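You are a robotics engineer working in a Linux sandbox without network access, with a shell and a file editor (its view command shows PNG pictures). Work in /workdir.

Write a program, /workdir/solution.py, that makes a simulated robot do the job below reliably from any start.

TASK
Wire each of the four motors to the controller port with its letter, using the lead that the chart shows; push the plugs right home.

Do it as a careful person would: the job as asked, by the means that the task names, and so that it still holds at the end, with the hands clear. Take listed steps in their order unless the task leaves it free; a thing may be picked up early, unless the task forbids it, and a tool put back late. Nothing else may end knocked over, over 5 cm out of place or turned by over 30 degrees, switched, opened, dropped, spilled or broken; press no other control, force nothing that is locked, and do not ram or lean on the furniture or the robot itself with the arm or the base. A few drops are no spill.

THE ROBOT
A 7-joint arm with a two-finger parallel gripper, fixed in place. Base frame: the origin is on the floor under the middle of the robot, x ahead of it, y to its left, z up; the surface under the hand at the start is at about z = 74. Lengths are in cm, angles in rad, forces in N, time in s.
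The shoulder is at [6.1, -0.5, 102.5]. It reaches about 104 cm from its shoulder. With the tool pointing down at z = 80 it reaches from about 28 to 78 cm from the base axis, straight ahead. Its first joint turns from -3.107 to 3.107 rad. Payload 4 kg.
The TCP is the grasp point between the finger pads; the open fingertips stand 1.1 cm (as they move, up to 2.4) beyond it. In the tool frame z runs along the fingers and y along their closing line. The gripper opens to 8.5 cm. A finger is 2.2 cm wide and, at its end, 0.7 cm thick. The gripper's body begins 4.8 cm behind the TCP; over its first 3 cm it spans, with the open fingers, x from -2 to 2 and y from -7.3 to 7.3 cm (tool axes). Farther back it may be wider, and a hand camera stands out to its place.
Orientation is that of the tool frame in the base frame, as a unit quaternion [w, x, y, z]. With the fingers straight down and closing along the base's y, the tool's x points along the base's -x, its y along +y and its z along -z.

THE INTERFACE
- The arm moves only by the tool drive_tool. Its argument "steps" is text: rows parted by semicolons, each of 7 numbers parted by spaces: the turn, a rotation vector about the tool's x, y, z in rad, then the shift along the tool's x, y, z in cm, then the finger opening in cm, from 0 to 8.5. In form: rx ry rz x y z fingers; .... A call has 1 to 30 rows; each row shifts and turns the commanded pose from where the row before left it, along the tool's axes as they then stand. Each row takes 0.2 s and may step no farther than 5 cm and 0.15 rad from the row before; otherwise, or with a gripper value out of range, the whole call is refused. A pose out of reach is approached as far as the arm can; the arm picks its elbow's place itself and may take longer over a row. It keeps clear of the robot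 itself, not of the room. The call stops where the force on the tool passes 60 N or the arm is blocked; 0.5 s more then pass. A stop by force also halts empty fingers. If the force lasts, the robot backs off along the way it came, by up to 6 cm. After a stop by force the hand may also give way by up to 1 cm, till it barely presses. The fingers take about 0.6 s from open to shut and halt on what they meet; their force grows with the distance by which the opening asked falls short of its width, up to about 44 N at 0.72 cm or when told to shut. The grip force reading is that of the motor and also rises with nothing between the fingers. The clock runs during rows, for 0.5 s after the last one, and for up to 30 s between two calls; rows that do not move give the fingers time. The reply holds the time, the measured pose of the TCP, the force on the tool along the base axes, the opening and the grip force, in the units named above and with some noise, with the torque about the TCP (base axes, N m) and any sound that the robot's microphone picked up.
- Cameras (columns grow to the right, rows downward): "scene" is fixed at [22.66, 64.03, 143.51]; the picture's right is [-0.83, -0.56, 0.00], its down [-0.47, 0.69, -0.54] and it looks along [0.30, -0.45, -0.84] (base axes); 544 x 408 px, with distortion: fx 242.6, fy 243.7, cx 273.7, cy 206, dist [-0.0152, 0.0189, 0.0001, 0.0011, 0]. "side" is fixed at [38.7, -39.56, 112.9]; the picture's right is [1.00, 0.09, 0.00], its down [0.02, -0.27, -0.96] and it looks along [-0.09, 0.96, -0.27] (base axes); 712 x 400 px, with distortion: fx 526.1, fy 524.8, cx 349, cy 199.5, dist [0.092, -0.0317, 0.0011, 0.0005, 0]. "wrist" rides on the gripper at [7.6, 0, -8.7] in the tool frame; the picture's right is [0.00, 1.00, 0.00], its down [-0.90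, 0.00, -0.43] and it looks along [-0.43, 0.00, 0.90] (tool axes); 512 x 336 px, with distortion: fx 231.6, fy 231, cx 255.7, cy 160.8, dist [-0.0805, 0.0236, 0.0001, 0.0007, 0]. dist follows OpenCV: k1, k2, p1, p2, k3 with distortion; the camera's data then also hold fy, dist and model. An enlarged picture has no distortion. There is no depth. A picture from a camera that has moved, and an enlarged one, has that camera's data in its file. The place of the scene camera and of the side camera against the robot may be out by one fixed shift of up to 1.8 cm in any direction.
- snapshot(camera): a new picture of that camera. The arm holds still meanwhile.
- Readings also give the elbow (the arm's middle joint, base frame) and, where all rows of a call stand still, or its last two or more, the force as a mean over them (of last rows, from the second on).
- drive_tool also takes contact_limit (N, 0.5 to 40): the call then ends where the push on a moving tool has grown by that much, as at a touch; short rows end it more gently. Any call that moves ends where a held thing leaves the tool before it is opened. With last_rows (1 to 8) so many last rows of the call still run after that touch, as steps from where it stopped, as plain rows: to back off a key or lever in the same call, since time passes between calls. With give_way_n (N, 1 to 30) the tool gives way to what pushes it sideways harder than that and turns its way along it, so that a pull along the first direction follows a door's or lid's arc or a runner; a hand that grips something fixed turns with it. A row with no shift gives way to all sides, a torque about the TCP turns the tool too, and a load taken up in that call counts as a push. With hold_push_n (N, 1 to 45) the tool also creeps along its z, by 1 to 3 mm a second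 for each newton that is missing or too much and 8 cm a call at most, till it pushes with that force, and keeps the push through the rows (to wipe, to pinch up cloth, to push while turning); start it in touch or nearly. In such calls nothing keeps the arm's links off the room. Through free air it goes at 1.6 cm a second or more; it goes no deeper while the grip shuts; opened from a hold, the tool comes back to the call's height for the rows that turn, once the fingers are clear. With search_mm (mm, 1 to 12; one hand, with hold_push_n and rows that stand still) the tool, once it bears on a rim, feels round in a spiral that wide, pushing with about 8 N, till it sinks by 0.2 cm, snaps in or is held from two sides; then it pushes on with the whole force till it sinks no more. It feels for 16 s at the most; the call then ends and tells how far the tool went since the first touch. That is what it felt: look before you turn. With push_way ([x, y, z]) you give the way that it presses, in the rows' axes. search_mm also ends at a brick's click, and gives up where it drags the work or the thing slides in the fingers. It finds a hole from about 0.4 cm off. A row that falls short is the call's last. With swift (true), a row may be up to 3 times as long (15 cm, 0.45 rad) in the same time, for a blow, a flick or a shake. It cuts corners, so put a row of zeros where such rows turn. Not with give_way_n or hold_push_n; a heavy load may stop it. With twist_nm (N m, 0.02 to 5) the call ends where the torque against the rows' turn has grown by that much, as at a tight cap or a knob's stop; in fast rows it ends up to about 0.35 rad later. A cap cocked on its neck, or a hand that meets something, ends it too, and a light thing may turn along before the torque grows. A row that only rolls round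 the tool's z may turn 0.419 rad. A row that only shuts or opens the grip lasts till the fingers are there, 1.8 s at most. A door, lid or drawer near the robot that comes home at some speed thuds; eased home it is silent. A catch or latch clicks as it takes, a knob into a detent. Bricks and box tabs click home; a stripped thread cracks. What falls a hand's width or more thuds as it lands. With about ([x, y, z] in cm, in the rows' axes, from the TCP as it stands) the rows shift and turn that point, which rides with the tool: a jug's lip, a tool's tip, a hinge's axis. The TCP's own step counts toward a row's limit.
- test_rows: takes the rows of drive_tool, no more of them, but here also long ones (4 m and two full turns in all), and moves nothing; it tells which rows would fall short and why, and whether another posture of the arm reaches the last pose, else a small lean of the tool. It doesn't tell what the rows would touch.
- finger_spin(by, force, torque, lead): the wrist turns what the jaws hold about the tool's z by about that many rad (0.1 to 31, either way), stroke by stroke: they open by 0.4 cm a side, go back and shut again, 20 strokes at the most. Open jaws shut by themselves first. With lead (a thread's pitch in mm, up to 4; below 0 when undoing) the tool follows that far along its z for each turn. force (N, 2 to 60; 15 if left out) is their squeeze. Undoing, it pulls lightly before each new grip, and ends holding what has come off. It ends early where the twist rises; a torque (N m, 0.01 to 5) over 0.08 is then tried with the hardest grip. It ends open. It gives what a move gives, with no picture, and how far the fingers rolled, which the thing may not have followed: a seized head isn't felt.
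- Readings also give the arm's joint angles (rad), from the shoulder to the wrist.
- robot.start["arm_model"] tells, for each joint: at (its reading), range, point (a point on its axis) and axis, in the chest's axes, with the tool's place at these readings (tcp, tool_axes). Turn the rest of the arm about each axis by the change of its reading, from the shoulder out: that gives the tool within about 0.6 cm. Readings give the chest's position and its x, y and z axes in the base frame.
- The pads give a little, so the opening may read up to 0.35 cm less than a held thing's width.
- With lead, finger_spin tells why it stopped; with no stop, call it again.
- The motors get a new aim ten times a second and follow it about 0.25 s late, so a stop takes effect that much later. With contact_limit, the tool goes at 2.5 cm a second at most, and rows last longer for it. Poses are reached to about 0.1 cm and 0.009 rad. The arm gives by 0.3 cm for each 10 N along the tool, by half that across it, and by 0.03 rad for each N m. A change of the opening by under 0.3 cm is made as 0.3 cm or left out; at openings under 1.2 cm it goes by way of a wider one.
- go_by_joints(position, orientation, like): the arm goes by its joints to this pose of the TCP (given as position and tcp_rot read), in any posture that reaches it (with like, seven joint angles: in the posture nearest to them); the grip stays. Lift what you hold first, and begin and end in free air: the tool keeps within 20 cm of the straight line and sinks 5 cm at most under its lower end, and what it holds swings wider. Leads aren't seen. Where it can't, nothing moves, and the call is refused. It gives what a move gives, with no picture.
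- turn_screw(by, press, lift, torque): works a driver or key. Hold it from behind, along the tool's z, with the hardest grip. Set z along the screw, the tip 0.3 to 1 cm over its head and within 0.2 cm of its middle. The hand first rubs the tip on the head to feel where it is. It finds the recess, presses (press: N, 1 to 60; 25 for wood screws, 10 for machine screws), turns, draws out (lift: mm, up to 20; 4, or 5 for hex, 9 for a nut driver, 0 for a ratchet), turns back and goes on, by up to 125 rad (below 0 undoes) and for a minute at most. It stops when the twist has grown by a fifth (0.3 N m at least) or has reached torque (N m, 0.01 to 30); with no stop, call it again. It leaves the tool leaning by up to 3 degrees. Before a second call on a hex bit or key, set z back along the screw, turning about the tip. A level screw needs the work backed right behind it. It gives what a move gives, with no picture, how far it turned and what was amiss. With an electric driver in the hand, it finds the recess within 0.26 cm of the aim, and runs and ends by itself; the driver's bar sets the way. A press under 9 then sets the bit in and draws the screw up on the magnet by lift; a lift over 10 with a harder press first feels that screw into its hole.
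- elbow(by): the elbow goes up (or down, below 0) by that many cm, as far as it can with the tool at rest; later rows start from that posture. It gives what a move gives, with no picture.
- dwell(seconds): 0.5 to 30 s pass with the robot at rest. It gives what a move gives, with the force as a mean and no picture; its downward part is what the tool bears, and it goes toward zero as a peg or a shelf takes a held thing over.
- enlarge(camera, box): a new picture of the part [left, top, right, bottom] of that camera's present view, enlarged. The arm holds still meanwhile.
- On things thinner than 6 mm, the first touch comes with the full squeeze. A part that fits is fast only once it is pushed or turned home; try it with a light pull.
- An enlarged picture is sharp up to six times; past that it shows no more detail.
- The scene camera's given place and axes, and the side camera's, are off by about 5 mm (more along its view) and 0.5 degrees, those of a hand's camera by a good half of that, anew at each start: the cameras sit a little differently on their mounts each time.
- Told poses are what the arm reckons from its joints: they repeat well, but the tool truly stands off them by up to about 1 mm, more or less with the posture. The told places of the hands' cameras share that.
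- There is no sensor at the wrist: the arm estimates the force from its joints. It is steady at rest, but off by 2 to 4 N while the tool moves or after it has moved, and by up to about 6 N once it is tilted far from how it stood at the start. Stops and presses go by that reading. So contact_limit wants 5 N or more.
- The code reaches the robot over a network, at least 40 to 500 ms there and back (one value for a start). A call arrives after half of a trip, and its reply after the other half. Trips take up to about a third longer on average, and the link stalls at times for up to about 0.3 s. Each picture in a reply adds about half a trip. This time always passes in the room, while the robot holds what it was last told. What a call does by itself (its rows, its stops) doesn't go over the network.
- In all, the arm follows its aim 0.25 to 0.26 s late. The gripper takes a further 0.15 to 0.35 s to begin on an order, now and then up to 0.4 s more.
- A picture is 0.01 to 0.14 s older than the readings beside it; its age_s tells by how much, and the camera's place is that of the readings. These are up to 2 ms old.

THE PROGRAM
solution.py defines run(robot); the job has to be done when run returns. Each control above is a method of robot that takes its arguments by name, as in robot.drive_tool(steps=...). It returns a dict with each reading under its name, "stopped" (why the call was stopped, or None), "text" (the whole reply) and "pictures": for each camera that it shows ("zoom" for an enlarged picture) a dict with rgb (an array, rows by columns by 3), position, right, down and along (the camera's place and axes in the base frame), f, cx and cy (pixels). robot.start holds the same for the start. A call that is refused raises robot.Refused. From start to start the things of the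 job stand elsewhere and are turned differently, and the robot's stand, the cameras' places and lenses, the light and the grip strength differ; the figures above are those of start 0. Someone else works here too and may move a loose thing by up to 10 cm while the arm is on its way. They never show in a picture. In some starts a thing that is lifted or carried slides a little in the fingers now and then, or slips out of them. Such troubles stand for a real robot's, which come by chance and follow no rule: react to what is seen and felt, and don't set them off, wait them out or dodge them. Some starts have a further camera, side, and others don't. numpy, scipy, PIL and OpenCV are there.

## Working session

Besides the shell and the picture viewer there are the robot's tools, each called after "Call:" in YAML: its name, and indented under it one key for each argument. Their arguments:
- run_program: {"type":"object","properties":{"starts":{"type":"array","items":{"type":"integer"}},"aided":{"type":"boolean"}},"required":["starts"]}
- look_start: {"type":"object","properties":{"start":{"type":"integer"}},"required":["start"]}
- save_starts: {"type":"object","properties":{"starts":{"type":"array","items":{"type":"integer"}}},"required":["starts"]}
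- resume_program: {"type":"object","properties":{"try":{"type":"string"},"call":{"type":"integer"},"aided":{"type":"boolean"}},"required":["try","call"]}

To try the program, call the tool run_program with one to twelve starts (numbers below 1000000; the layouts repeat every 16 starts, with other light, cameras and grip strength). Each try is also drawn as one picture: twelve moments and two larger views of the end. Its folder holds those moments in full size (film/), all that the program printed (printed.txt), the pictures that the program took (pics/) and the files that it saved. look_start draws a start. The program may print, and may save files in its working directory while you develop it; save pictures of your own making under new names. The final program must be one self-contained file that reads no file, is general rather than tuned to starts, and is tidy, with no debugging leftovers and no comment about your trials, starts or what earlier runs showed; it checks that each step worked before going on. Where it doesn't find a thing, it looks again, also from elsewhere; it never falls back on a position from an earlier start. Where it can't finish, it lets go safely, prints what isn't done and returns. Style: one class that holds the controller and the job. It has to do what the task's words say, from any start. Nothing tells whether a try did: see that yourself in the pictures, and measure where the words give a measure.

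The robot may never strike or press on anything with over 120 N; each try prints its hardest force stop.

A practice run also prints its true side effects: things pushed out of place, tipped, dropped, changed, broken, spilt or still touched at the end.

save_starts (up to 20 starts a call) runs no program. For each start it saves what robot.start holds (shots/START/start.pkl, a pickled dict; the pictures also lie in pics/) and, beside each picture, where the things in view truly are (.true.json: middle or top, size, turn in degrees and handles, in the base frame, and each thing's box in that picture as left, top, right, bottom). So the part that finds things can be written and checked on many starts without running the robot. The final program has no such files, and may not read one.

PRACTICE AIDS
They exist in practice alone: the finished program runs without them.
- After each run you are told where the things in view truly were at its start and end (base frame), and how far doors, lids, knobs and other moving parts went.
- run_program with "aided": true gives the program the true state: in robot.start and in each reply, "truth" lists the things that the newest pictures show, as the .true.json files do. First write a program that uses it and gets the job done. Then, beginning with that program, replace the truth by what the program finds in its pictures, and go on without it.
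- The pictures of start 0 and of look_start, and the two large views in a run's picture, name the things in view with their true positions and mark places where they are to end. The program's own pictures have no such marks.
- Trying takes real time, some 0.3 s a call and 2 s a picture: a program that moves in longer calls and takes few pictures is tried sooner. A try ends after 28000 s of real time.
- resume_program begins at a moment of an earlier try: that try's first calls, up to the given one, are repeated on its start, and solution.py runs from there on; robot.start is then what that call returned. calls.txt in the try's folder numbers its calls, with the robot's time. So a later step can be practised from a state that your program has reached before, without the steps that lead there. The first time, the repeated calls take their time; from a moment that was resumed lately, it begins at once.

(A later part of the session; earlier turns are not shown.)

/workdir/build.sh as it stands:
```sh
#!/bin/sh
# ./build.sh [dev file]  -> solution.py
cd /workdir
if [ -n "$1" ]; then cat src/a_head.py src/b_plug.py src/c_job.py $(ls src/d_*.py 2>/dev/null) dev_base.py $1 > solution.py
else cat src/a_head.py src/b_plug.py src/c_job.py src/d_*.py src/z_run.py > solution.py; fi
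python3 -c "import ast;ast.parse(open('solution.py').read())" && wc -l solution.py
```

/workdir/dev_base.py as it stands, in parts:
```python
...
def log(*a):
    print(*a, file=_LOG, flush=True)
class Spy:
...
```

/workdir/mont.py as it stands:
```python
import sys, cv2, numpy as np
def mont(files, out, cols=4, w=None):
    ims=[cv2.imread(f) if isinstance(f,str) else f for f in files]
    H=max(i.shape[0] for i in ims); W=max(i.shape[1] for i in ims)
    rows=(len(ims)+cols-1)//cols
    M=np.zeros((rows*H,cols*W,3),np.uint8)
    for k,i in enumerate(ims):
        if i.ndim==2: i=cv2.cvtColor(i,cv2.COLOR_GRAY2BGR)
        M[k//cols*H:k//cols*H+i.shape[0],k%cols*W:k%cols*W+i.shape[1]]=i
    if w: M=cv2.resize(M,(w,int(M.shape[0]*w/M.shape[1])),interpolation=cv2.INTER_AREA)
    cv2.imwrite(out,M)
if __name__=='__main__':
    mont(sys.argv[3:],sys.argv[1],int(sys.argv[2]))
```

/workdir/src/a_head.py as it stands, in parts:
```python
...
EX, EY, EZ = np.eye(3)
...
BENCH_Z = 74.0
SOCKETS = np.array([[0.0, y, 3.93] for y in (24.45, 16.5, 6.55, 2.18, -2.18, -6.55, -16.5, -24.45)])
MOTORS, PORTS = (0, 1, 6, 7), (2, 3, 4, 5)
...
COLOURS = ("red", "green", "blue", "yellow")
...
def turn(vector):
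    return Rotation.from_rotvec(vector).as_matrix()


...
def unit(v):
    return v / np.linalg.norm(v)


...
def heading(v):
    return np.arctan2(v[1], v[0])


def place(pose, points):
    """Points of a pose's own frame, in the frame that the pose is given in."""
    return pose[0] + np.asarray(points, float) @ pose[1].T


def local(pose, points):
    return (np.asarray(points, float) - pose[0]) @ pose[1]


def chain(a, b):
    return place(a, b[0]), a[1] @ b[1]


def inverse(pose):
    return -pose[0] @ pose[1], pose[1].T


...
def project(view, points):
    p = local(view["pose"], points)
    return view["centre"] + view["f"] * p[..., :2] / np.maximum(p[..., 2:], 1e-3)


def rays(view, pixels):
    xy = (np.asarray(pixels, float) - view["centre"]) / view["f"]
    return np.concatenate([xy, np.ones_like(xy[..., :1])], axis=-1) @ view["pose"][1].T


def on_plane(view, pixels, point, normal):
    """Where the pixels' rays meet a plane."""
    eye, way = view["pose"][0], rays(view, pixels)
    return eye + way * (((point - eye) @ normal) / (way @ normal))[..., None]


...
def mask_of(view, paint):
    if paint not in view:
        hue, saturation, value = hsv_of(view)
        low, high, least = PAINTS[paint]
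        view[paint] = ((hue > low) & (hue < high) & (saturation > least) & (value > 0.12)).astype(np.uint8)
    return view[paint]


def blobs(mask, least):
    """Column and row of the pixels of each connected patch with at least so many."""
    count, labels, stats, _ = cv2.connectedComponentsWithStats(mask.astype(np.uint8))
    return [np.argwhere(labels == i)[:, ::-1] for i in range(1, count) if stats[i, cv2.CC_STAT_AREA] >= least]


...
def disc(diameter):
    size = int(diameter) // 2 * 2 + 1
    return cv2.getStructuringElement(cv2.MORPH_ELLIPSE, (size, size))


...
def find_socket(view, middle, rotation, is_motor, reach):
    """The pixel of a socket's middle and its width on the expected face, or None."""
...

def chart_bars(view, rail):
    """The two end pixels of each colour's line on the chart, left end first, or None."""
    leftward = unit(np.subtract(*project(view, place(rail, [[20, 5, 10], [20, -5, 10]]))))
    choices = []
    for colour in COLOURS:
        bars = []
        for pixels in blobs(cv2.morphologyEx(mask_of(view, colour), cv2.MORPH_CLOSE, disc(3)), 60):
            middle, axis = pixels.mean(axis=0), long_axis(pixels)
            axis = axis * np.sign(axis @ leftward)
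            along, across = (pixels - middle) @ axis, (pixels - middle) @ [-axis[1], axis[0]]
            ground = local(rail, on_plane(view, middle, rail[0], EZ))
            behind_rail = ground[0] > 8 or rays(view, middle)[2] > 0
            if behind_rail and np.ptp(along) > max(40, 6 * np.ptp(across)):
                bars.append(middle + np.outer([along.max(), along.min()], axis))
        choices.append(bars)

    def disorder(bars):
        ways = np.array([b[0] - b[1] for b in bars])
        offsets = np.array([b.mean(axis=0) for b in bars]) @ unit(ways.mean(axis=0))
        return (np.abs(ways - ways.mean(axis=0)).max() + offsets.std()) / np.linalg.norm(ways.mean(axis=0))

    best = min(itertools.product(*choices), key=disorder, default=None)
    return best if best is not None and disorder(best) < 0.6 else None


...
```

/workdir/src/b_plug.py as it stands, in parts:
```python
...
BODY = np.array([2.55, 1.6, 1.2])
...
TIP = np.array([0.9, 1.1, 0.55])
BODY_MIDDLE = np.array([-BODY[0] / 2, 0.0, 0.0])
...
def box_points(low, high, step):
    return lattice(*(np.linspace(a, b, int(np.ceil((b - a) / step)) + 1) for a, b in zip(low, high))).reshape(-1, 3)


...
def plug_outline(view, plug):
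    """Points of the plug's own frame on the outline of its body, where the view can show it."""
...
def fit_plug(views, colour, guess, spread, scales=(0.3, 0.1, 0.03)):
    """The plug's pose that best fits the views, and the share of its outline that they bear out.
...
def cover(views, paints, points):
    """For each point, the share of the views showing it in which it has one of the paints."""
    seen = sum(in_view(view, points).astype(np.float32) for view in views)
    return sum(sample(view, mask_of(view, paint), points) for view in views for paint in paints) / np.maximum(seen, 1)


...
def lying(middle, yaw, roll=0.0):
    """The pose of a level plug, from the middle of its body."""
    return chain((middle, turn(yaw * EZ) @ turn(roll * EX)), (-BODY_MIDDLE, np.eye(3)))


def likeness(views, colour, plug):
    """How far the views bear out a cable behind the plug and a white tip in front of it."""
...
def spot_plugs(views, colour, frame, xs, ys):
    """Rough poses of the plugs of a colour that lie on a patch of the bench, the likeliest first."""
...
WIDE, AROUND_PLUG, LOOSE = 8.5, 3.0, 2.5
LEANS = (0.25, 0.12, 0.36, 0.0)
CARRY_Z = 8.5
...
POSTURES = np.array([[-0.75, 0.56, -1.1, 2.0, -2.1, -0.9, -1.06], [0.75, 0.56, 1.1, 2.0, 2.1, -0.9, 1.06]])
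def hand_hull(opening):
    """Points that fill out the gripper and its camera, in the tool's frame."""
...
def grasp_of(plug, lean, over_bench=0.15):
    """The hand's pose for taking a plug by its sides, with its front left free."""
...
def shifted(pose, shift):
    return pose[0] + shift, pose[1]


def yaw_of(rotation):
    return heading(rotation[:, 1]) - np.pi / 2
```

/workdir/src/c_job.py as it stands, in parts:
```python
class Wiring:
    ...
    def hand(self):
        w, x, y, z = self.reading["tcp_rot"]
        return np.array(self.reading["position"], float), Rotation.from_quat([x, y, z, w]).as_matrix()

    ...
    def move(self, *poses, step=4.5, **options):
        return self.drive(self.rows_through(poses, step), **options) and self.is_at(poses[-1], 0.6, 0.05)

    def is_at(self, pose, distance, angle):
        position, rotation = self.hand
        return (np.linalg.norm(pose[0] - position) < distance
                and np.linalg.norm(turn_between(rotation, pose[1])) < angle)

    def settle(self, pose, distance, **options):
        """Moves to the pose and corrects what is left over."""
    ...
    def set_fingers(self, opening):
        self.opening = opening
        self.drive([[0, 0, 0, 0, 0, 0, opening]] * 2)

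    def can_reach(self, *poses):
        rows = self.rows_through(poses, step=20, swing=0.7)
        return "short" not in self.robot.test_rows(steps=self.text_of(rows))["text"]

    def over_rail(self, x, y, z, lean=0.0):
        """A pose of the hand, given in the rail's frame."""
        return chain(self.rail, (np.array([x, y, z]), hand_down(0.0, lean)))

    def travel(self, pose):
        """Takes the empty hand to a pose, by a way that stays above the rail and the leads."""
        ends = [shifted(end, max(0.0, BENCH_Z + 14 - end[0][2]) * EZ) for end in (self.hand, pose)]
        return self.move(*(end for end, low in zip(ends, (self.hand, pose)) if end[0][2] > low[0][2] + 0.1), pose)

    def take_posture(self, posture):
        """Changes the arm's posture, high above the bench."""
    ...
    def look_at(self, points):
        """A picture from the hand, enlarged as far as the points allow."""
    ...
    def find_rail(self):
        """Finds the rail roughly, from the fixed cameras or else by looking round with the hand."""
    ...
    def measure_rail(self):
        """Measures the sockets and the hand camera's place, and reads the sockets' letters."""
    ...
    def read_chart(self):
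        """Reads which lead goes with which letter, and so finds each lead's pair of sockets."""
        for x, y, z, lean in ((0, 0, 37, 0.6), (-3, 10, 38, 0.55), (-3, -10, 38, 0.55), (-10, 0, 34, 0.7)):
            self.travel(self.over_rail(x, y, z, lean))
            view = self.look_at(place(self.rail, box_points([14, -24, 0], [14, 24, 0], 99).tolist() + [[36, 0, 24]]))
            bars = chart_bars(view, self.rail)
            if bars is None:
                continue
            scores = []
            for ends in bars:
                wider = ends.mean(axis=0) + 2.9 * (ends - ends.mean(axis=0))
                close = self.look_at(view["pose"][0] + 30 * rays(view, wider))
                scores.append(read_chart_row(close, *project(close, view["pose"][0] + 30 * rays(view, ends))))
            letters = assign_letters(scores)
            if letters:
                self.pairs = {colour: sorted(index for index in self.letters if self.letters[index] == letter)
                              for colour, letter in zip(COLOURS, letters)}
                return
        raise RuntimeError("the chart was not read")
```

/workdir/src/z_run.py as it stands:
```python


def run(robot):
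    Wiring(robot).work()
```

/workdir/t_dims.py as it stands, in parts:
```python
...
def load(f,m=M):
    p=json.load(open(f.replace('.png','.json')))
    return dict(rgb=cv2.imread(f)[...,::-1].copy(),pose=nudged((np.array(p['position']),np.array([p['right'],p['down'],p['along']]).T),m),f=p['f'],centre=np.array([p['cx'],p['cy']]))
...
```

```bash
cd /workdir && ls runs/009_start10/pics/*.png | tail -8 | xargs -n1 basename | tr '\n' ' '; python3 mont.py v/a.png 3 runs/009_start0/pics/0{29,32,34,36}_zoom.png $(ls runs/009_start10/pics/*.png | tail -7 | head -2)
```

```text
029_zoom.png 031_zoom.png 032_zoom.png 033_zoom.png 034_zoom.png 035_zoom.png 038_zoom.png 039_zoom.png 
```

View /workdir/v/a.png

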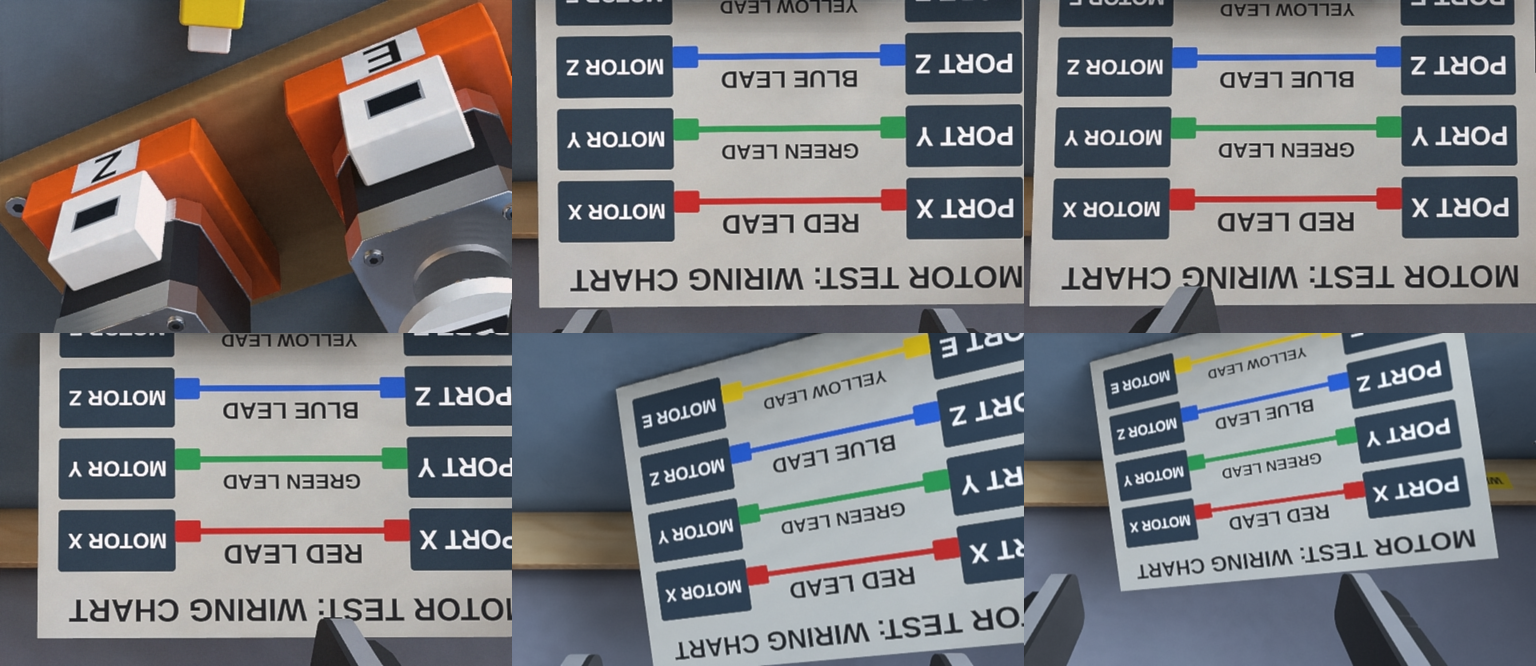

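```bash
cd /workdir && python3 - <<'EOF'
s=open('src/c_job.py').read()
s=s.replace("""            view = self.look_at(place(self.rail, box_points([14, -24, 0], [14, 24, 0], 99).tolist() + [[36, 0, 24]]))
""","""            view = self.enlarge("wrist")
""")
s=s.replace("((0, 0, 37, 0.6), (-3, 10, 38, 0.55), (-3, -10, 38, 0.55), (-10, 0, 34, 0.7))","((0, 0, 37, 0.55), (-3, 10, 38, 0.5), (-3, -10, 38, 0.5), (-10, 0, 34, 0.7))")
open('src/c_job.py','w').write(s)
EOF
cat > src/d_work.py <<'EOF'

    # ------------------------------------------------------------------------ finding plugs

    def survey(self, x=-12.0, y=0.0):
        """Two views that together show the bench in front of the rail."""
        self.opening = WIDE
        self.travel(self.over_rail(x, y, 31))
        height, width = self.lens["rgb"].shape[:2]
        return [self.enlarge("wrist", (left * width, 0, (left + 0.54) * width, 0.64 * height)) for left in (0, 0.46)]

    def loose_plugs(self, views, colour):
        """The plugs of a lead that are not in a socket, from left to right."""
        plugs = spot_plugs(views, colour, self.rail, np.arange(-42, 0.5, 0.1), np.arange(-62, 62, 0.1))
        eye = views[0]["pose"][0]
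        for index in self.sockets_of(colour):
            way = unit(place(self.sockets[index], BODY_MIDDLE) - eye)
            plugs = [p for p in plugs if np.linalg.norm(np.cross(place(p, BODY_MIDDLE) - eye, way)) > 1.3]
        return sorted(plugs[:2 - len(self.sockets_of(colour))], key=lambda plug: -local(self.rail, plug[0])[1])

    def sockets_of(self, colour):
        return [index for index in self.pairs[colour] if index in self.home]

    def is_clear(self, hand, opening):
        """Whether the hand can come down to a pose without meeting the rail or a seated plug."""
        x, y, z = local(self.rail, place(hand, hand_hull(opening))).T
        beside = np.abs(y) < 29.5
        top = np.select([x > 7, beside & (x > 0.9), beside & (x > -0.25), beside & (x > -0.85)], [30, 9.0, 7.2, 1.5])
        for index in self.home:
            top = np.maximum(top, 5.0 * ((x > -4.5) & (np.abs(y - SOCKETS[index, 1]) < 1.0)))
        return bool(np.all(z > top - 0.2))

    def crowding(self, views, colour, plug):
        """The share of the room that the fingers need beside a plug, and of its top, that other leads take up."""
        level = lying(place(plug, BODY_MIDDLE), heading(plug[1][:, 0]))
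        beside = box_points([-2.7, 0.9, -0.3], [-0.2, AROUND_PLUG / 2 + 0.9, -0.3], 0.1)
        beside = np.concatenate([beside, beside * [1, -1, 1]])
        top = box_points([-2.4, -0.7, 0.7], [-0.1, 0.7, 0.7], 0.1)
        others = [c for c in COLOURS if c != colour]
        return cover(views, others, place(level, beside)).mean(), cover(views, others, place(level, top)).mean()

    def choose(self):
        """The lead, the plug and the socket to go on with, or None if no loose plug is seen."""
        for x, y in ((-12, 0), (-16, 24), (-16, -24), (-22, 0)):
            views = self.survey(x, y)
            choices = []
            for colour in COLOURS:
                free = [index for index in self.pairs[colour] if index not in self.home]
                plugs = self.loose_plugs(views, colour) if free else []
                if len(plugs) < len(free):
                    continue
                trip = np.mean([SOCKETS[i, 1] - local(self.rail, p[0])[1] for i, p in zip(free, plugs)] or [0])
                for side, (index, plug) in enumerate(zip(free, plugs)):
                    beside, top = self.crowding(views, colour, plug)
                    trails = len(free) == 2 and (trip > 0) == (side == 1)
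                    cost = (3 * self.setbacks[colour] + 2 * len(free) - 0.02 * abs(trip) + 0.1 * trails * abs(trip)
                            + 40 * beside + 60 * top + 8 * (not self.is_clear(grasp_of(plug, LEANS[0]), AROUND_PLUG)))
                    choices.append((cost, colour, plug, index))
            if choices:
                return min(choices, key=lambda choice: choice[0])[1:]
        return None

    # ------------------------------------------------------------------------ taking a plug

    def hand_for(self, held, plug):
        """The hand's pose that puts the held plug at a pose."""
        return chain(plug, inverse(held))

    def before(self, index, gap, rise=0.0):
        """The pose of a plug whose tip stands off a socket."""
        return chain(self.sockets[index], (np.array([-TIP[0] - gap, 0, rise]), np.eye(3)))

    def carry_path(self, held, plug, index):
        """The hand's poses that bring a plug from where it lies to a little way before a socket."""
        x, y, _ = local(self.rail, plug[0])
        rise = CARRY_Z - SOCKETS[index, 2]
        path = [shifted(plug, (BENCH_Z + CARRY_Z - plug[0][2]) * EZ), self.before(index, 3.5, rise), self.before(index, 1.8)]
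        if x > -4:
            path[0] = shifted(path[0], -(x + 4) * self.rail[1][:, 0])
        return [self.hand_for(held, pose) for pose in path]

    def plan(self, plug, index):
        """The lean with which the arm can take the plug and bring it home, or None."""
        middle = place(plug, BODY_MIDDLE)
        level = lying(middle, heading(plug[1][:, 0]))
        leftward = local(self.rail, level[0] + level[1][:, 0])[1] > local(self.rail, level[0])[1]
        for posture in (None, *POSTURES[::1 if leftward else -1]):
            leans = [lean for lean in LEANS if self.is_clear(grasp_of(plug, lean), AROUND_PLUG)]
            if leans and posture is not None:
                self.take_posture(posture)
            for lean in leans:
                grasp = grasp_of(plug, lean)
                held = chain(inverse(grasp), level)
                if self.can_reach(shifted(grasp, 9 * EZ), grasp, *self.carry_path(held, level, index),
                                  self.hand_for(held, self.before(index, -2.0))):
                    return lean
        return None

    def measure_plug(self, colour, plug, lean):
        """A close look at a loose plug from two sides: its pose and the views, or None if it isn't there."""
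        views = []
        for rise, ahead, margin in ((11, 2.0, 5.5), (4, 0.0, 3.0)):
            way = turn(heading(plug[1][:, 0]) * EZ)[:, 0]
            self.travel(shifted(grasp_of(plug, lean), rise * EZ + ahead * way)) if not views else self.move(
                shifted(grasp_of(plug, lean), rise * EZ))
            middle = place(plug, BODY_MIDDLE)
            views.append(self.look_at(middle + box_points([-margin, -margin, 0], [margin, margin, 0], 99) * 0.75))
            if len(views) == 1:
                span = np.arange(-5, 5, 0.05)
                found = spot_plugs(views, colour, (np.array([*middle[:2], BENCH_Z]), np.eye(3)), span, span)
                if not found:
                    return None
                plug = min(found, key=lambda p: np.linalg.norm(place(p, BODY_MIDDLE) - middle))
                plug, quality = fit_plug(views, colour, plug, [0.5, 0.5, 0.1, 0.1, 0.05, 0.3])
            else:
                plug, quality = fit_plug(views, colour, plug, [0.5, 0.5, 0.4, 0.3, 0.1, 0.2])
        return (plug, views) if quality > 0.3 else None

    def look_at_held(self, held, beyond=0.0):
        corners = box_points([-BODY[0] - 0.3, -1, -0.6], [TIP[0] + beyond, 1, 0.6], 99)
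        return self.look_at(place(chain(self.hand, held), corners))

    def held_in(self, view, colour, held, spread=(0.4, 0.1, 0.3, 0.003, 0.1, 0.03)):
        """The held plug's pose in the hand as the view shows it, and the share of its outline seen."""
        plug, quality = fit_plug([view], colour, chain(view["hand"], held), spread)
        return chain(inverse(view["hand"]), plug), quality

    def take(self, colour, plug, lean):
        """Grips a plug; gives its pose in the hand, or None with the hand open and clear again."""
        grasp = grasp_of(plug, lean)
        self.move(shifted(grasp, 1.0 * EZ), step=0.5, contact_limit=9) and self.settle(
            grasp, 0.12, step=0.25, contact_limit=9)
        if self.is_at(grasp, 0.35, 0.04):
            self.set_fingers(0.0)
            if abs(self.reading["width"] - BODY[1]) < 0.17:
                pitch = np.arcsin(-plug[1][2, 0])
                square = chain((place(plug, BODY_MIDDLE), turn(yaw_of(self.hand[1]) * EZ) @ turn(pitch * EY)),
                               (-BODY_MIDDLE, np.eye(3)))
                held = chain(inverse(self.hand), square)
                view = self.look_at_held(held)
                held, quality = self.held_in(view, colour, held, (0.3, 0.4, 0.002, 0.002, 0.002, 0.02))
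                if quality > 0.3:
                    self.first_look = self.held_in(view, colour, held)[0], held
                    return held
        self.let_go()
        return None

    def let_go(self):
        self.set_fingers(max(self.opening, LOOSE))
        self.move(shifted(self.hand, 7 * EZ), step=1.5)

    def still_held(self, view, colour, held):
        """The plug's pose in the hand after any slip, or None if it is gone."""
        seen_then, held_then = self.first_look
        seen, quality = self.held_in(view, colour, chain(held, chain(inverse(held_then), seen_then)))
        if quality < 0.25 or abs(self.reading["width"] - BODY[1]) > 0.25:
            return None
        return chain(seen, chain(inverse(seen_then), held_then))

    # ------------------------------------------------------------------------ plugging in

    def locate_socket(self, view, index):
        """Puts a socket's place right from a close view of it."""
        middle, rotation = self.sockets[index]
        found = find_socket(view, middle, rotation, index in MOTORS, 0.4)
        if found is not None:
            way = unit(rays(view, found[0]))
            eye = view["pose"][0]
            self.sockets[index] = eye + way * ((middle - eye) @ way), rotation
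        return found is not None

    def push(self, distance, force):
        """Pushes the held plug along the rail's x until the force is reached."""
        self.move(shifted(self.hand, distance * self.rail[1][:, 0]), step=0.12, contact_limit=force)

    def plug_in(self, colour, held, index):
        """Lines the held plug up with the socket and pushes it home; tells whether it is in."""
        for attempt in range(4):
            self.settle(self.hand_for(held, self.before(index, 1.8)), 0.15, step=0.5, contact_limit=12)
            view = self.look_at_held(held, 2.6)
            held = self.still_held(view, colour, held)
            if held is None:
                return False
            self.locate_socket(view, index)
            self.settle(self.hand_for(held, self.before(index, 0.3)), 0.06, step=0.4, contact_limit=12)
            self.push(3.4, 24)
            gap = front_gap(self.look_at_held(held), colour, self.sockets[index])
            if gap is not None and gap < 0.12:
                return True
        return False

    def connect(self, colour, plug, index):
        """Takes a plug to its socket; tells whether it went home."""
        lean = self.plan(plug, index)
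        if lean is None:
            return False
        self.opening = AROUND_PLUG
        measured = self.measure_plug(colour, plug, lean)
        if measured is None:
            return False
        plug, views = measured
        held = self.take(colour, plug, lean)
        if held is None:
            return False
        done = (self.move(*self.carry_path(held, chain(self.hand, held), index), step=0.5, contact_limit=12)
                and self.plug_in(colour, held, index))
        self.let_go()
        return done

    def work(self):
        self.find_rail()
        self.measure_rail()
        self.read_chart()
        for _ in range(14):
            choice = len(self.home) < len(SOCKETS) and self.choose()
            if not choice:
                break
            colour, plug, index = choice
            if self.connect(colour, plug, index):
                self.home[index] = colour
            else:
                self.setbacks[colour] += 1
        self.survey()
EOF
cat > dev_t2.py <<'EOF'
def ang(R): return np.degrees(Rotation.from_matrix(R).as_euler('ZYX')[::-1]).round(1)
class Dev(Wiring):
    def rp(self, pose):
        p = chain(inverse(self.rail), pose); return '%s rpy %s' % (p[0], ang(p[1]))
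    def enlarge(self, camera, box=None):
        v = super().enlarge(camera, box); v['n'] = self.robot.n; self.views = getattr(self, 'views', []) + [v]
        pickle.dump({k: v[k] for k in ('rgb', 'pose', 'f', 'centre', 'hand') if k in v}, open('view%03d.pkl' % v['n'], 'wb')); return v
    def dump(self):
        pickle.dump({k: v for k, v in self.__dict__.items() if k not in ('robot', 'views', 'reading', 'lens')}, open('state%03d.pkl' % self.robot.n, 'wb'))
    def read_chart(self):
        super().read_chart(); log('rail', self.rail[0], ang(self.rail[1]), self.pairs); self.dump()
    def loose_plugs(self, views, colour):
        out = super().loose_plugs(views, colour); log('  #%d' % self.robot.n, colour, [np.array([*local(self.rail, place(p, BODY_MIDDLE))[:2], ang(self.rail[1].T @ p[1])[2]]).round(1).tolist() for p in out]); return out
    def connect(self, colour, plug, index):
        log('CONNECT #%d t=%s' % (self.robot.n, self.reading['clock']), colour, index, self.rp(plug)); self.dump()
        ok = super().connect(colour, plug, index); log('  ->', 'OK' if ok else 'FAILED'); return ok
    def plan(self, plug, index):
        out = super().plan(plug, index); log('  lean', out); return out
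    def measure_plug(self, colour, plug, lean):
        out = super().measure_plug(colour, plug, lean)
        log('  #%d measured' % self.robot.n, out and (self.rp(out[0]), np.array(self.crowding(out[1], colour, out[0])))); return out
    def held_in(self, view, colour, held, *a):
        out = super().held_in(view, colour, held, *a); log('  #%d held' % self.robot.n, out[0][0], ang(out[0][1] @ np.diag([-1, 1, -1])), 'q %.2f w %.2f' % (out[1], self.reading['width'])); return out
    def locate_socket(self, view, index):
        old = self.sockets[index]; ok = super().locate_socket(view, index); log('  socket', ok, local(old, self.sockets[index][0])); self.cur = index; return ok
    def still_held(self, view, colour, held):
        self.held = super().still_held(view, colour, held); return self.held
    def push(self, distance, force):
        self.dump(); a = local(self.sockets[self.cur], chain(self.hand, self.held)[0]); n = self.robot.n; super().push(distance, force)
        log('  #%d push from' % n, a, 'to', local(self.sockets[self.cur], chain(self.hand, self.held)[0]), self.reading['force'])
_fg = front_gap
def front_gap(*a):
    g = _fg(*a); log('  gap', g and round(g, 2)); return g
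def run(robot):
    w = Dev(Spy(robot))
    try: w.work()
    except Exception: log(traceback.format_exc()); print('CRASH')
    print(w.home, w.setbacks)
EOF
./build.sh dev_t2.py && cat > t_surv.py <<'EOF'
import pickle,sys,time
exec(open('src/a_head.py').read()); exec(open('src/b_plug.py').read())
for st in (0,6,10):
    rail,cam,told,vs=pickle.load(open(f'runs/009_start{st}/state.pkl','rb'))
    for c in COLOURS:
        t=time.time(); ps=spot_plugs(vs,c,rail,np.arange(-42,.5,.1),np.arange(-62,62,.1))
        print(st,c,[(place(p,BODY_MIDDLE+[.1,0,0])[:2].round(1).tolist(),round(np.degrees(heading(p[1][:,0]))-90),round(float(likeness(vs,c,p)),2)) for p in ps],round(time.time()-t,2))
EOF
python3 t_surv.py
```

```text
1009 solution.py
0 red [([33.4, 50.1], -23, 1.97), ([25.4, 54.7], -26, 1.74)] 0.41
0 green [([37.5, 42.2], -36, 2.0), ([46.4, 36.0], -35, 2.0)] 0.32
0 blue [([34.0, 57.2], -22, 1.94), ([23.9, 61.4], -27, 1.71)] 0.3
0 yellow [([60.0, 27.6], -75, 1.7), ([57.3, 38.2], -79, 1.66)] 0.29
6 red [([45.4, 7.1], -80, 1.73), ([44.0, 17.9], -80, 1.6)] 0.33
6 green [([46.0, -3.0], -85, 1.99), ([47.4, -13.8], -80, 1.99)] 0.32
6 blue [([51.5, 21.9], -88, 1.94), ([50.6, 32.7], -90, 1.7)] 0.32
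6 yellow [([39.4, -26.5], -85, 1.93), ([39.4, -15.6], -85, 1.74)] 0.3
10 red [([51.7, 41.9], -28, 1.95), ([41.3, 46.6], -28, 1.66)] 0.33
10 green [([45.3, 40.9], -72, 1.99), ([48.9, 30.7], -68, 1.97)] 0.32
10 blue [([33.9, 57.7], -41, 1.87), ([25.4, 64.5], -40, 1.79)] 0.3
10 yellow [([74.2, 20.3], -22, 1.47), ([83.7, 15.3], -4, 0.56)] 0.33
```

Call:
run_program:
  starts: [6,3]
  aided: true

```text
start 6: the program ran to its end; ended at 56 s after 33 calls; force stops 0; side effects: none; picture: runs/010_start6/film.png
truly, at the start (base frame, cm): blue lead middle [41.4, 26.8, 74.3]; blue plug middle [50.9, 33.1, 74.6], turned -85.0 degrees; blue plug middle [51.8, 22.1, 74.6], turned -85.0 degrees; red lead middle [35.0, 11.3, 74.3]; red plug middle [44.1, 18.1, 74.6], turned -83.0 degrees; red plug middle [45.6, 7.2, 74.6], turned -83.0 degrees; green lead middle [37.1, -9.3, 74.3]; green plug middle [46.4, -3.0, 74.6], turned -83.0 degrees; green plug middle [47.7, -13.9, 74.6], turned -83.0 degrees; yellow lead middle [29.8, -21.3, 74.3]; yellow plug middle [39.6, -15.7, 74.6], turned -90.0 degrees; yellow plug middle [39.7, -26.7, 74.6], turned -90.0 degrees; wiring chart middle [84.2, 1.3, 87.3], turned -87.0 degrees
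truly, at the end (base frame, cm): blue lead middle [41.4, 26.8, 74.3]; blue plug middle [50.9, 33.1, 74.6], turned -85.0 degrees; blue plug middle [51.8, 22.1, 74.6], turned -85.0 degrees; red lead middle [35.0, 11.3, 74.3]; red plug middle [44.1, 18.1, 74.6], turned -83.0 degrees; red plug middle [45.6, 7.2, 74.6], turned -83.0 degrees; green lead middle [37.1, -9.3, 74.3]; green plug middle [46.4, -3.0, 74.6], turned -83.0 degrees; green plug middle [47.7, -13.9, 74.6], turned -83.0 degrees; yellow lead middle [29.8, -21.3, 74.3]; yellow plug middle [39.6, -15.7, 74.6], turned -90.0 degrees; yellow plug middle [39.7, -26.7, 74.6], turned -90.0 degrees
CRASH
{} {'red': 0, 'green': 0, 'blue': 0, 'yellow': 0}

start 3: the program ran to its end; ended at 56 s after 32 calls; force stops 0; side effects: none; picture: runs/010_start3/film.png
truly, at the start (base frame, cm): blue lead middle [24.9, 35.7, 74.3]; blue plug middle [25.7, 47.0, 74.6], turned -33.0 degrees; blue plug middle [34.9, 41.0, 74.6], turned -33.0 degrees; red lead middle [31.4, 43.4, 74.5]; red plug middle [31.7, 55.2, 74.6], turned -35.0 degrees; red plug middle [40.7, 48.9, 74.6], turned -35.0 degrees; green lead middle [45.9, 27.2, 74.3]; green plug middle [49.5, 37.9, 74.6], turned -48.0 degrees; green plug middle [56.9, 29.8, 74.6], turned -48.0 degrees; yellow lead middle [52.4, 12.3, 74.3]; yellow plug middle [54.7, 23.5, 74.6], turned -41.0 degrees; yellow plug middle [63.0, 16.3, 74.6], turned -41.0 degrees
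truly, at the end (base frame, cm): blue lead middle [24.9, 35.7, 74.3]; blue plug middle [25.7, 47.0, 74.6], turned -33.0 degrees; blue plug middle [34.9, 41.0, 74.6], turned -33.0 degrees; red lead middle [31.4, 43.4, 74.5]; red plug middle [31.7, 55.2, 74.6], turned -35.0 degrees; red plug middle [40.7, 48.9, 74.6], turned -35.0 degrees; green lead middle [45.9, 27.2, 74.3]; green plug middle [49.5, 37.9, 74.6], turned -48.0 degrees; green plug middle [56.9, 29.8, 74.6], turned -48.0 degrees; yellow lead middle [52.4, 12.3, 74.3]; yellow plug middle [54.7, 23.5, 74.6], turned -41.0 degrees; yellow plug middle [63.0, 16.3, 74.6], turned -41.0 degrees; wiring chart middle [57.2, 68.2, 87.3], turned -40.0 degrees
CRASH
{} {'red': 0, 'green': 0, 'blue': 0, 'yellow': 0}
```

```bash
cd /workdir && cut -c1-220 runs/010_start6/log.txt | tail -22; cut -c1-220 runs/010_start3/log.txt | tail -8
```

```text
Traceback (most recent call last):
  File "solution.py", line 1007, in run
    try: w.work()
         ~~~~~~^^
  File "solution.py", line 937, in work
    self.read_chart()
    ~~~~~~~~~~~~~~~^^
  File "solution.py", line 982, in read_chart
    super().read_chart(); log('rail', self.rail[0], ang(self.rail[1]), self.pairs); self.dump()
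    ~~~~~~~~~~~~~~~~~~^^
  File "solution.py", line 725, in read_chart
    raise RuntimeError("the chart was not read")
RuntimeError: the chart was not read

    ~~~~~~~~~~~~~~~^^
  File "solution.py", line 982, in read_chart
    super().read_chart(); log('rail', self.rail[0], ang(self.rail[1]), self.pairs); self.dump()
    ~~~~~~~~~~~~~~~~~~^^
  File "solution.py", line 725, in read_chart
    raise RuntimeError("the chart was not read")
RuntimeError: the chart was not read
```

```bash
cd /workdir && cat > tl.py <<'EOF'
import pickle,sys,time,glob
exec(open('src/a_head.py').read()); exec(open('src/b_plug.py').read())
from mont import mont
np.set_printoptions(precision=2, suppress=True, linewidth=200)
def V(run,n): return pickle.load(open(f'runs/{run}/view{n:03d}.pkl','rb'))
def S(run,n=None):
    fs=sorted(glob.glob(f'runs/{run}/state*.pkl')); fs=[f for f in fs if n is None or int(f[-7:-4])<=n] or fs[:1]
    return pickle.load(open(fs[-1],'rb'))
def bgr(v): return v['rgb'][...,::-1].copy()
def views(run): return [int(f[-7:-4]) for f in sorted(glob.glob(f'runs/{run}/view*.pkl'))]
def draw(v,pl,col,im=None):
    im=bgr(v) if im is None else im
    cs,_=cv2.findContours(mask_of(v,col),cv2.RETR_LIST,cv2.CHAIN_APPROX_NONE); cv2.drawContours(im,cs,-1,(0,0,0),1)
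    if pl is not None:
        for u in project(v,place(pl,plug_outline(v,pl))): cv2.circle(im,np.int32(u.round()),1,(255,0,255),-1)
    return im
EOF
cat > vw.py <<'EOF'
# python3 vw.py run cols n n n ...
exec(open('tl.py').read())
run=sys.argv[1]; ims=[]
for n in sys.argv[3:]:
    if ':' in n: run,n=n.split(':')
    im=bgr(V(run,int(n))); im=cv2.resize(im,(512,336)); cv2.putText(im,n,(4,16),0,.55,(255,255,255),2); ims.append(im)
mont(ims,'v/a.png',int(sys.argv[2]))
EOF
python3 - <<'EOF'
exec(open('tl.py').read())
print(views('010_start6'))
rail=pickle.load(open('runs/009_start6/state.pkl','rb'))[0]
v=V('010_start6',26)
print(chart_bars(v,rail))
ims=[]
for c in COLOURS:
    for p in blobs(cv2.morphologyEx(mask_of(v, c), cv2.MORPH_CLOSE, disc(3)),10): print(c,len(p),p.min(0),p.max(0))
    ims.append(cv2.cvtColor(mask_of(v,c)*255,cv2.COLOR_GRAY2BGR))
mont([bgr(v),ims[2],ims[3]],'v/a.png',3)
EOF
```

```text
[2, 3, 7, 9, 11, 13, 15, 17, 19, 21, 23, 25, 27, 29, 31, 33]Traceback (most recent call last):
  File "<stdin>", line 4, in <module>
  File "<string>", line 5, in V
FileNotFoundError: [Errno 2] No such file or directory: 'runs/010_start6/view026.pkl'
```

View /workdir/v/a.png

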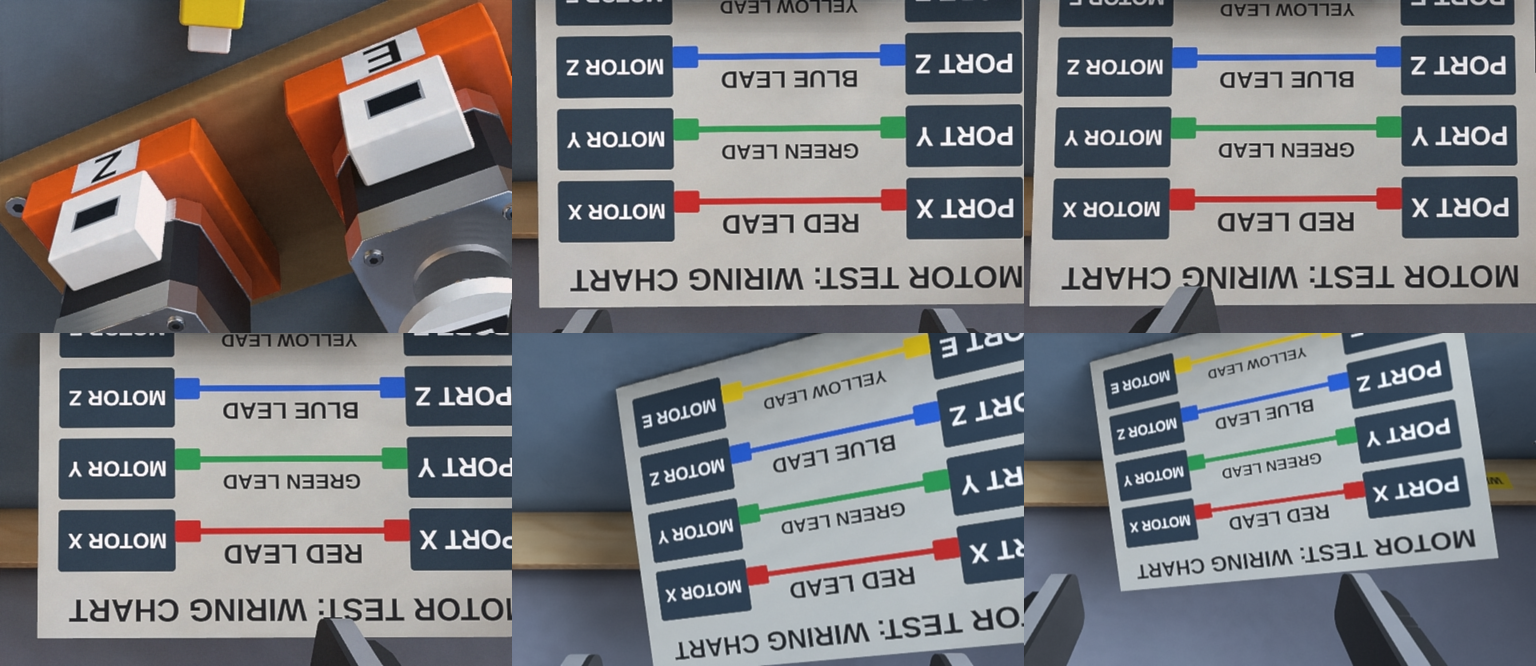

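```bash
cd /workdir && python3 - <<'EOF'
exec(open('tl.py').read())
rail=pickle.load(open('runs/009_start6/state.pkl','rb'))[0]
v=V('010_start6',27)
print(chart_bars(v,rail))
ims=[]
for c in COLOURS:
    print(c,[(len(p),*p.min(0).tolist(),*p.max(0).tolist()) for p in blobs(cv2.morphologyEx(mask_of(v, c), cv2.MORPH_CLOSE, disc(3)),10)])
    ims.append(cv2.cvtColor(mask_of(v,c)*255,cv2.COLOR_GRAY2BGR))
mont([bgr(v),ims[2]|ims[3]|ims[0]|ims[1]],'v/a.png',2)
EOF
```

```text
None
red [(25, 347, 10, 351, 18), (79, 285, 172, 301, 179), (65, 212, 175, 222, 181)]
green [(78, 289, 144, 301, 151), (73, 210, 147, 221, 153)]
blue [(71, 289, 117, 300, 123), (67, 210, 120, 220, 126)]
yellow [(96, 272, 89, 298, 96), (125, 210, 92, 263, 100), (299, 0, 146, 26, 158), (853, 365, 147, 436, 159)]
```

```bash
cd /workdir && python3 - <<'EOF'
s=open('src/c_job.py').read()
s=s.replace("""            view = self.enlarge("wrist")
            bars = chart_bars(view, self.rail)
""","""            view = self.enlarge("wrist")
            marks = chart_marks(view, self.rail)
            if marks is None:
                continue
            view = self.look_at(view["pose"][0] + 30 * rays(view, marks))
            bars = chart_bars(view, self.rail)
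""")
open('src/c_job.py','w').write(s)
s=open('src/a_head.py').read()
s=s.replace('''def chart_bars(view, rail):''','''def behind_rail(view, rail, pixel):
    return local(rail, on_plane(view, pixel, rail[0], EZ))[0] > 6 or rays(view, pixel)[2] > 0


def chart_marks(view, rail):
    """Two corners of a box around the coloured marks on the chart, or None."""
    marks = [pixels.mean(axis=0) for colour in COLOURS for pixels in blobs(mask_of(view, colour), 20)]
    marks = np.array([mark for mark in marks if behind_rail(view, rail, mark)]).reshape(-1, 2)
    near = np.linalg.norm(marks[:, None] - marks, axis=2) < 0.6 * view["f"]
    if len(marks) < 4:
        return None
    marks = marks[near[near.sum(axis=1).argmax()]]
    return np.array([marks.min(axis=0), marks.max(axis=0)]) + 0.12 * view["f"] * np.array([[-1], [1]])


def chart_bars(view, rail):''')
s=s.replace('''            ground = local(rail, on_plane(view, middle, rail[0], EZ))
            behind_rail = ground[0] > 8 or rays(view, middle)[2] > 0
            if behind_rail and np.ptp(along)''','''            if behind_rail(view, rail, middle) and np.ptp(along)''')
open('src/a_head.py','w').write(s)
EOF
python3 - <<'EOF'
exec(open('/workdir/tl.py').read())
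rail=pickle.load(open('runs/009_start6/state.pkl','rb'))[0]
for n in (27,29,31,33): print(chart_marks(V('010_start6',n),rail).ravel())
EOF
./build.sh dev_t2.py
```

```text
[189.02  66.95 425.97 203.5 ]
[147.17  83.45 383.46 213.42]
[232.76  84.42 449.47 215.47]
[194.04  80.4  412.49 207.28]
1026 solution.py
```

Call:
run_program:
  starts: [6,3]
  aided: true

```text
start 6: the program ran to its end; ended at 370 s after 223 calls; force stops 0; side effects: none; picture: runs/011_start6/film.png
truly, at the start (base frame, cm): blue lead middle [41.4, 26.8, 74.3]; blue plug middle [50.9, 33.1, 74.6], turned -85.0 degrees; blue plug middle [51.8, 22.1, 74.6], turned -85.0 degrees; red lead middle [35.0, 11.3, 74.3]; red plug middle [44.1, 18.1, 74.6], turned -83.0 degrees; red plug middle [45.6, 7.2, 74.6], turned -83.0 degrees; green lead middle [37.1, -9.3, 74.3]; green plug middle [46.4, -3.0, 74.6], turned -83.0 degrees; green plug middle [47.7, -13.9, 74.6], turned -83.0 degrees; yellow lead middle [29.8, -21.3, 74.3]; yellow plug middle [39.6, -15.7, 74.6], turned -90.0 degrees; yellow plug middle [39.7, -26.7, 74.6], turned -90.0 degrees; wiring chart middle [84.2, 1.3, 87.3], turned -87.0 degrees
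truly, at the end (base frame, cm): blue lead middle [45.4, -13.3, 75.2]; blue plug middle [53.4, -0.9, 74.6], turned -60.0 degrees; blue plug middle [54.6, -23.4, 78.0], turned -93.0 degrees; red lead middle [35.9, 4.7, 74.3]; red plug middle [45.8, 4.7, 74.6], turned -114.0 degrees; red plug middle [45.2, 2.6, 74.6], turned -78.0 degrees; green lead middle [46.2, 14.5, 76.4]; green plug middle [54.7, 25.5, 78.0], turned -89.0 degrees; green plug middle [54.4, 3.2, 78.1], turned -90.0 degrees; yellow lead middle [45.0, -10.6, 76.2]; yellow plug middle [54.6, -5.6, 78.0], turned -91.0 degrees; yellow plug middle [54.7, -15.5, 78.1], turned -90.0 degrees
{7: 'blue', 0: 'green', 5: 'yellow', 6: 'yellow', 3: 'green'} {'red': 0, 'green': 0, 'blue': 9, 'yellow': 0}

start 3: the program ran to its end; ended at 374 s after 227 calls; force stops 0; side effects: none; picture: runs/011_start3/film.png
truly, at the start (base frame, cm): blue lead middle [24.9, 35.7, 74.3]; blue plug middle [25.7, 47.0, 74.6], turned -33.0 degrees; blue plug middle [34.9, 41.0, 74.6], turned -33.0 degrees; red lead middle [31.4, 43.4, 74.5]; red plug middle [31.7, 55.2, 74.6], turned -35.0 degrees; red plug middle [40.7, 48.9, 74.6], turned -35.0 degrees; green lead middle [45.9, 27.2, 74.3]; green plug middle [49.5, 37.9, 74.6], turned -48.0 degrees; green plug middle [56.9, 29.8, 74.6], turned -48.0 degrees; yellow lead middle [52.4, 12.3, 74.3]; yellow plug middle [54.7, 23.5, 74.6], turned -41.0 degrees; yellow plug middle [63.0, 16.3, 74.6], turned -41.0 degrees
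truly, at the end (base frame, cm): blue lead middle [24.9, 35.7, 74.3]; blue plug middle [25.7, 47.0, 74.6], turned -33.0 degrees; blue plug middle [34.9, 41.0, 74.6], turned -33.0 degrees; red lead middle [33.0, 43.5, 75.2]; red plug middle [32.3, 55.9, 74.6], turned -31.0 degrees; red plug middle [43.9, 47.6, 77.9], turned -45.0 degrees; green lead middle [33.2, 46.1, 76.6]; green plug middle [31.2, 60.0, 78.0], turned -40.0 degrees; green plug middle [47.0, 44.5, 78.0], turned -46.0 degrees; yellow lead middle [49.8, 27.8, 76.1]; yellow plug middle [53.1, 38.1, 78.1], turned -45.0 degrees; yellow plug middle [60.3, 31.2, 78.0], turned -45.0 degrees; wiring chart middle [57.2, 68.2, 87.3], turned -40.0 degrees
{0: 'green', 3: 'green', 5: 'yellow', 6: 'yellow', 2: 'red'} {'red': 9, 'green': 0, 'blue': 0, 'yellow': 0}
```

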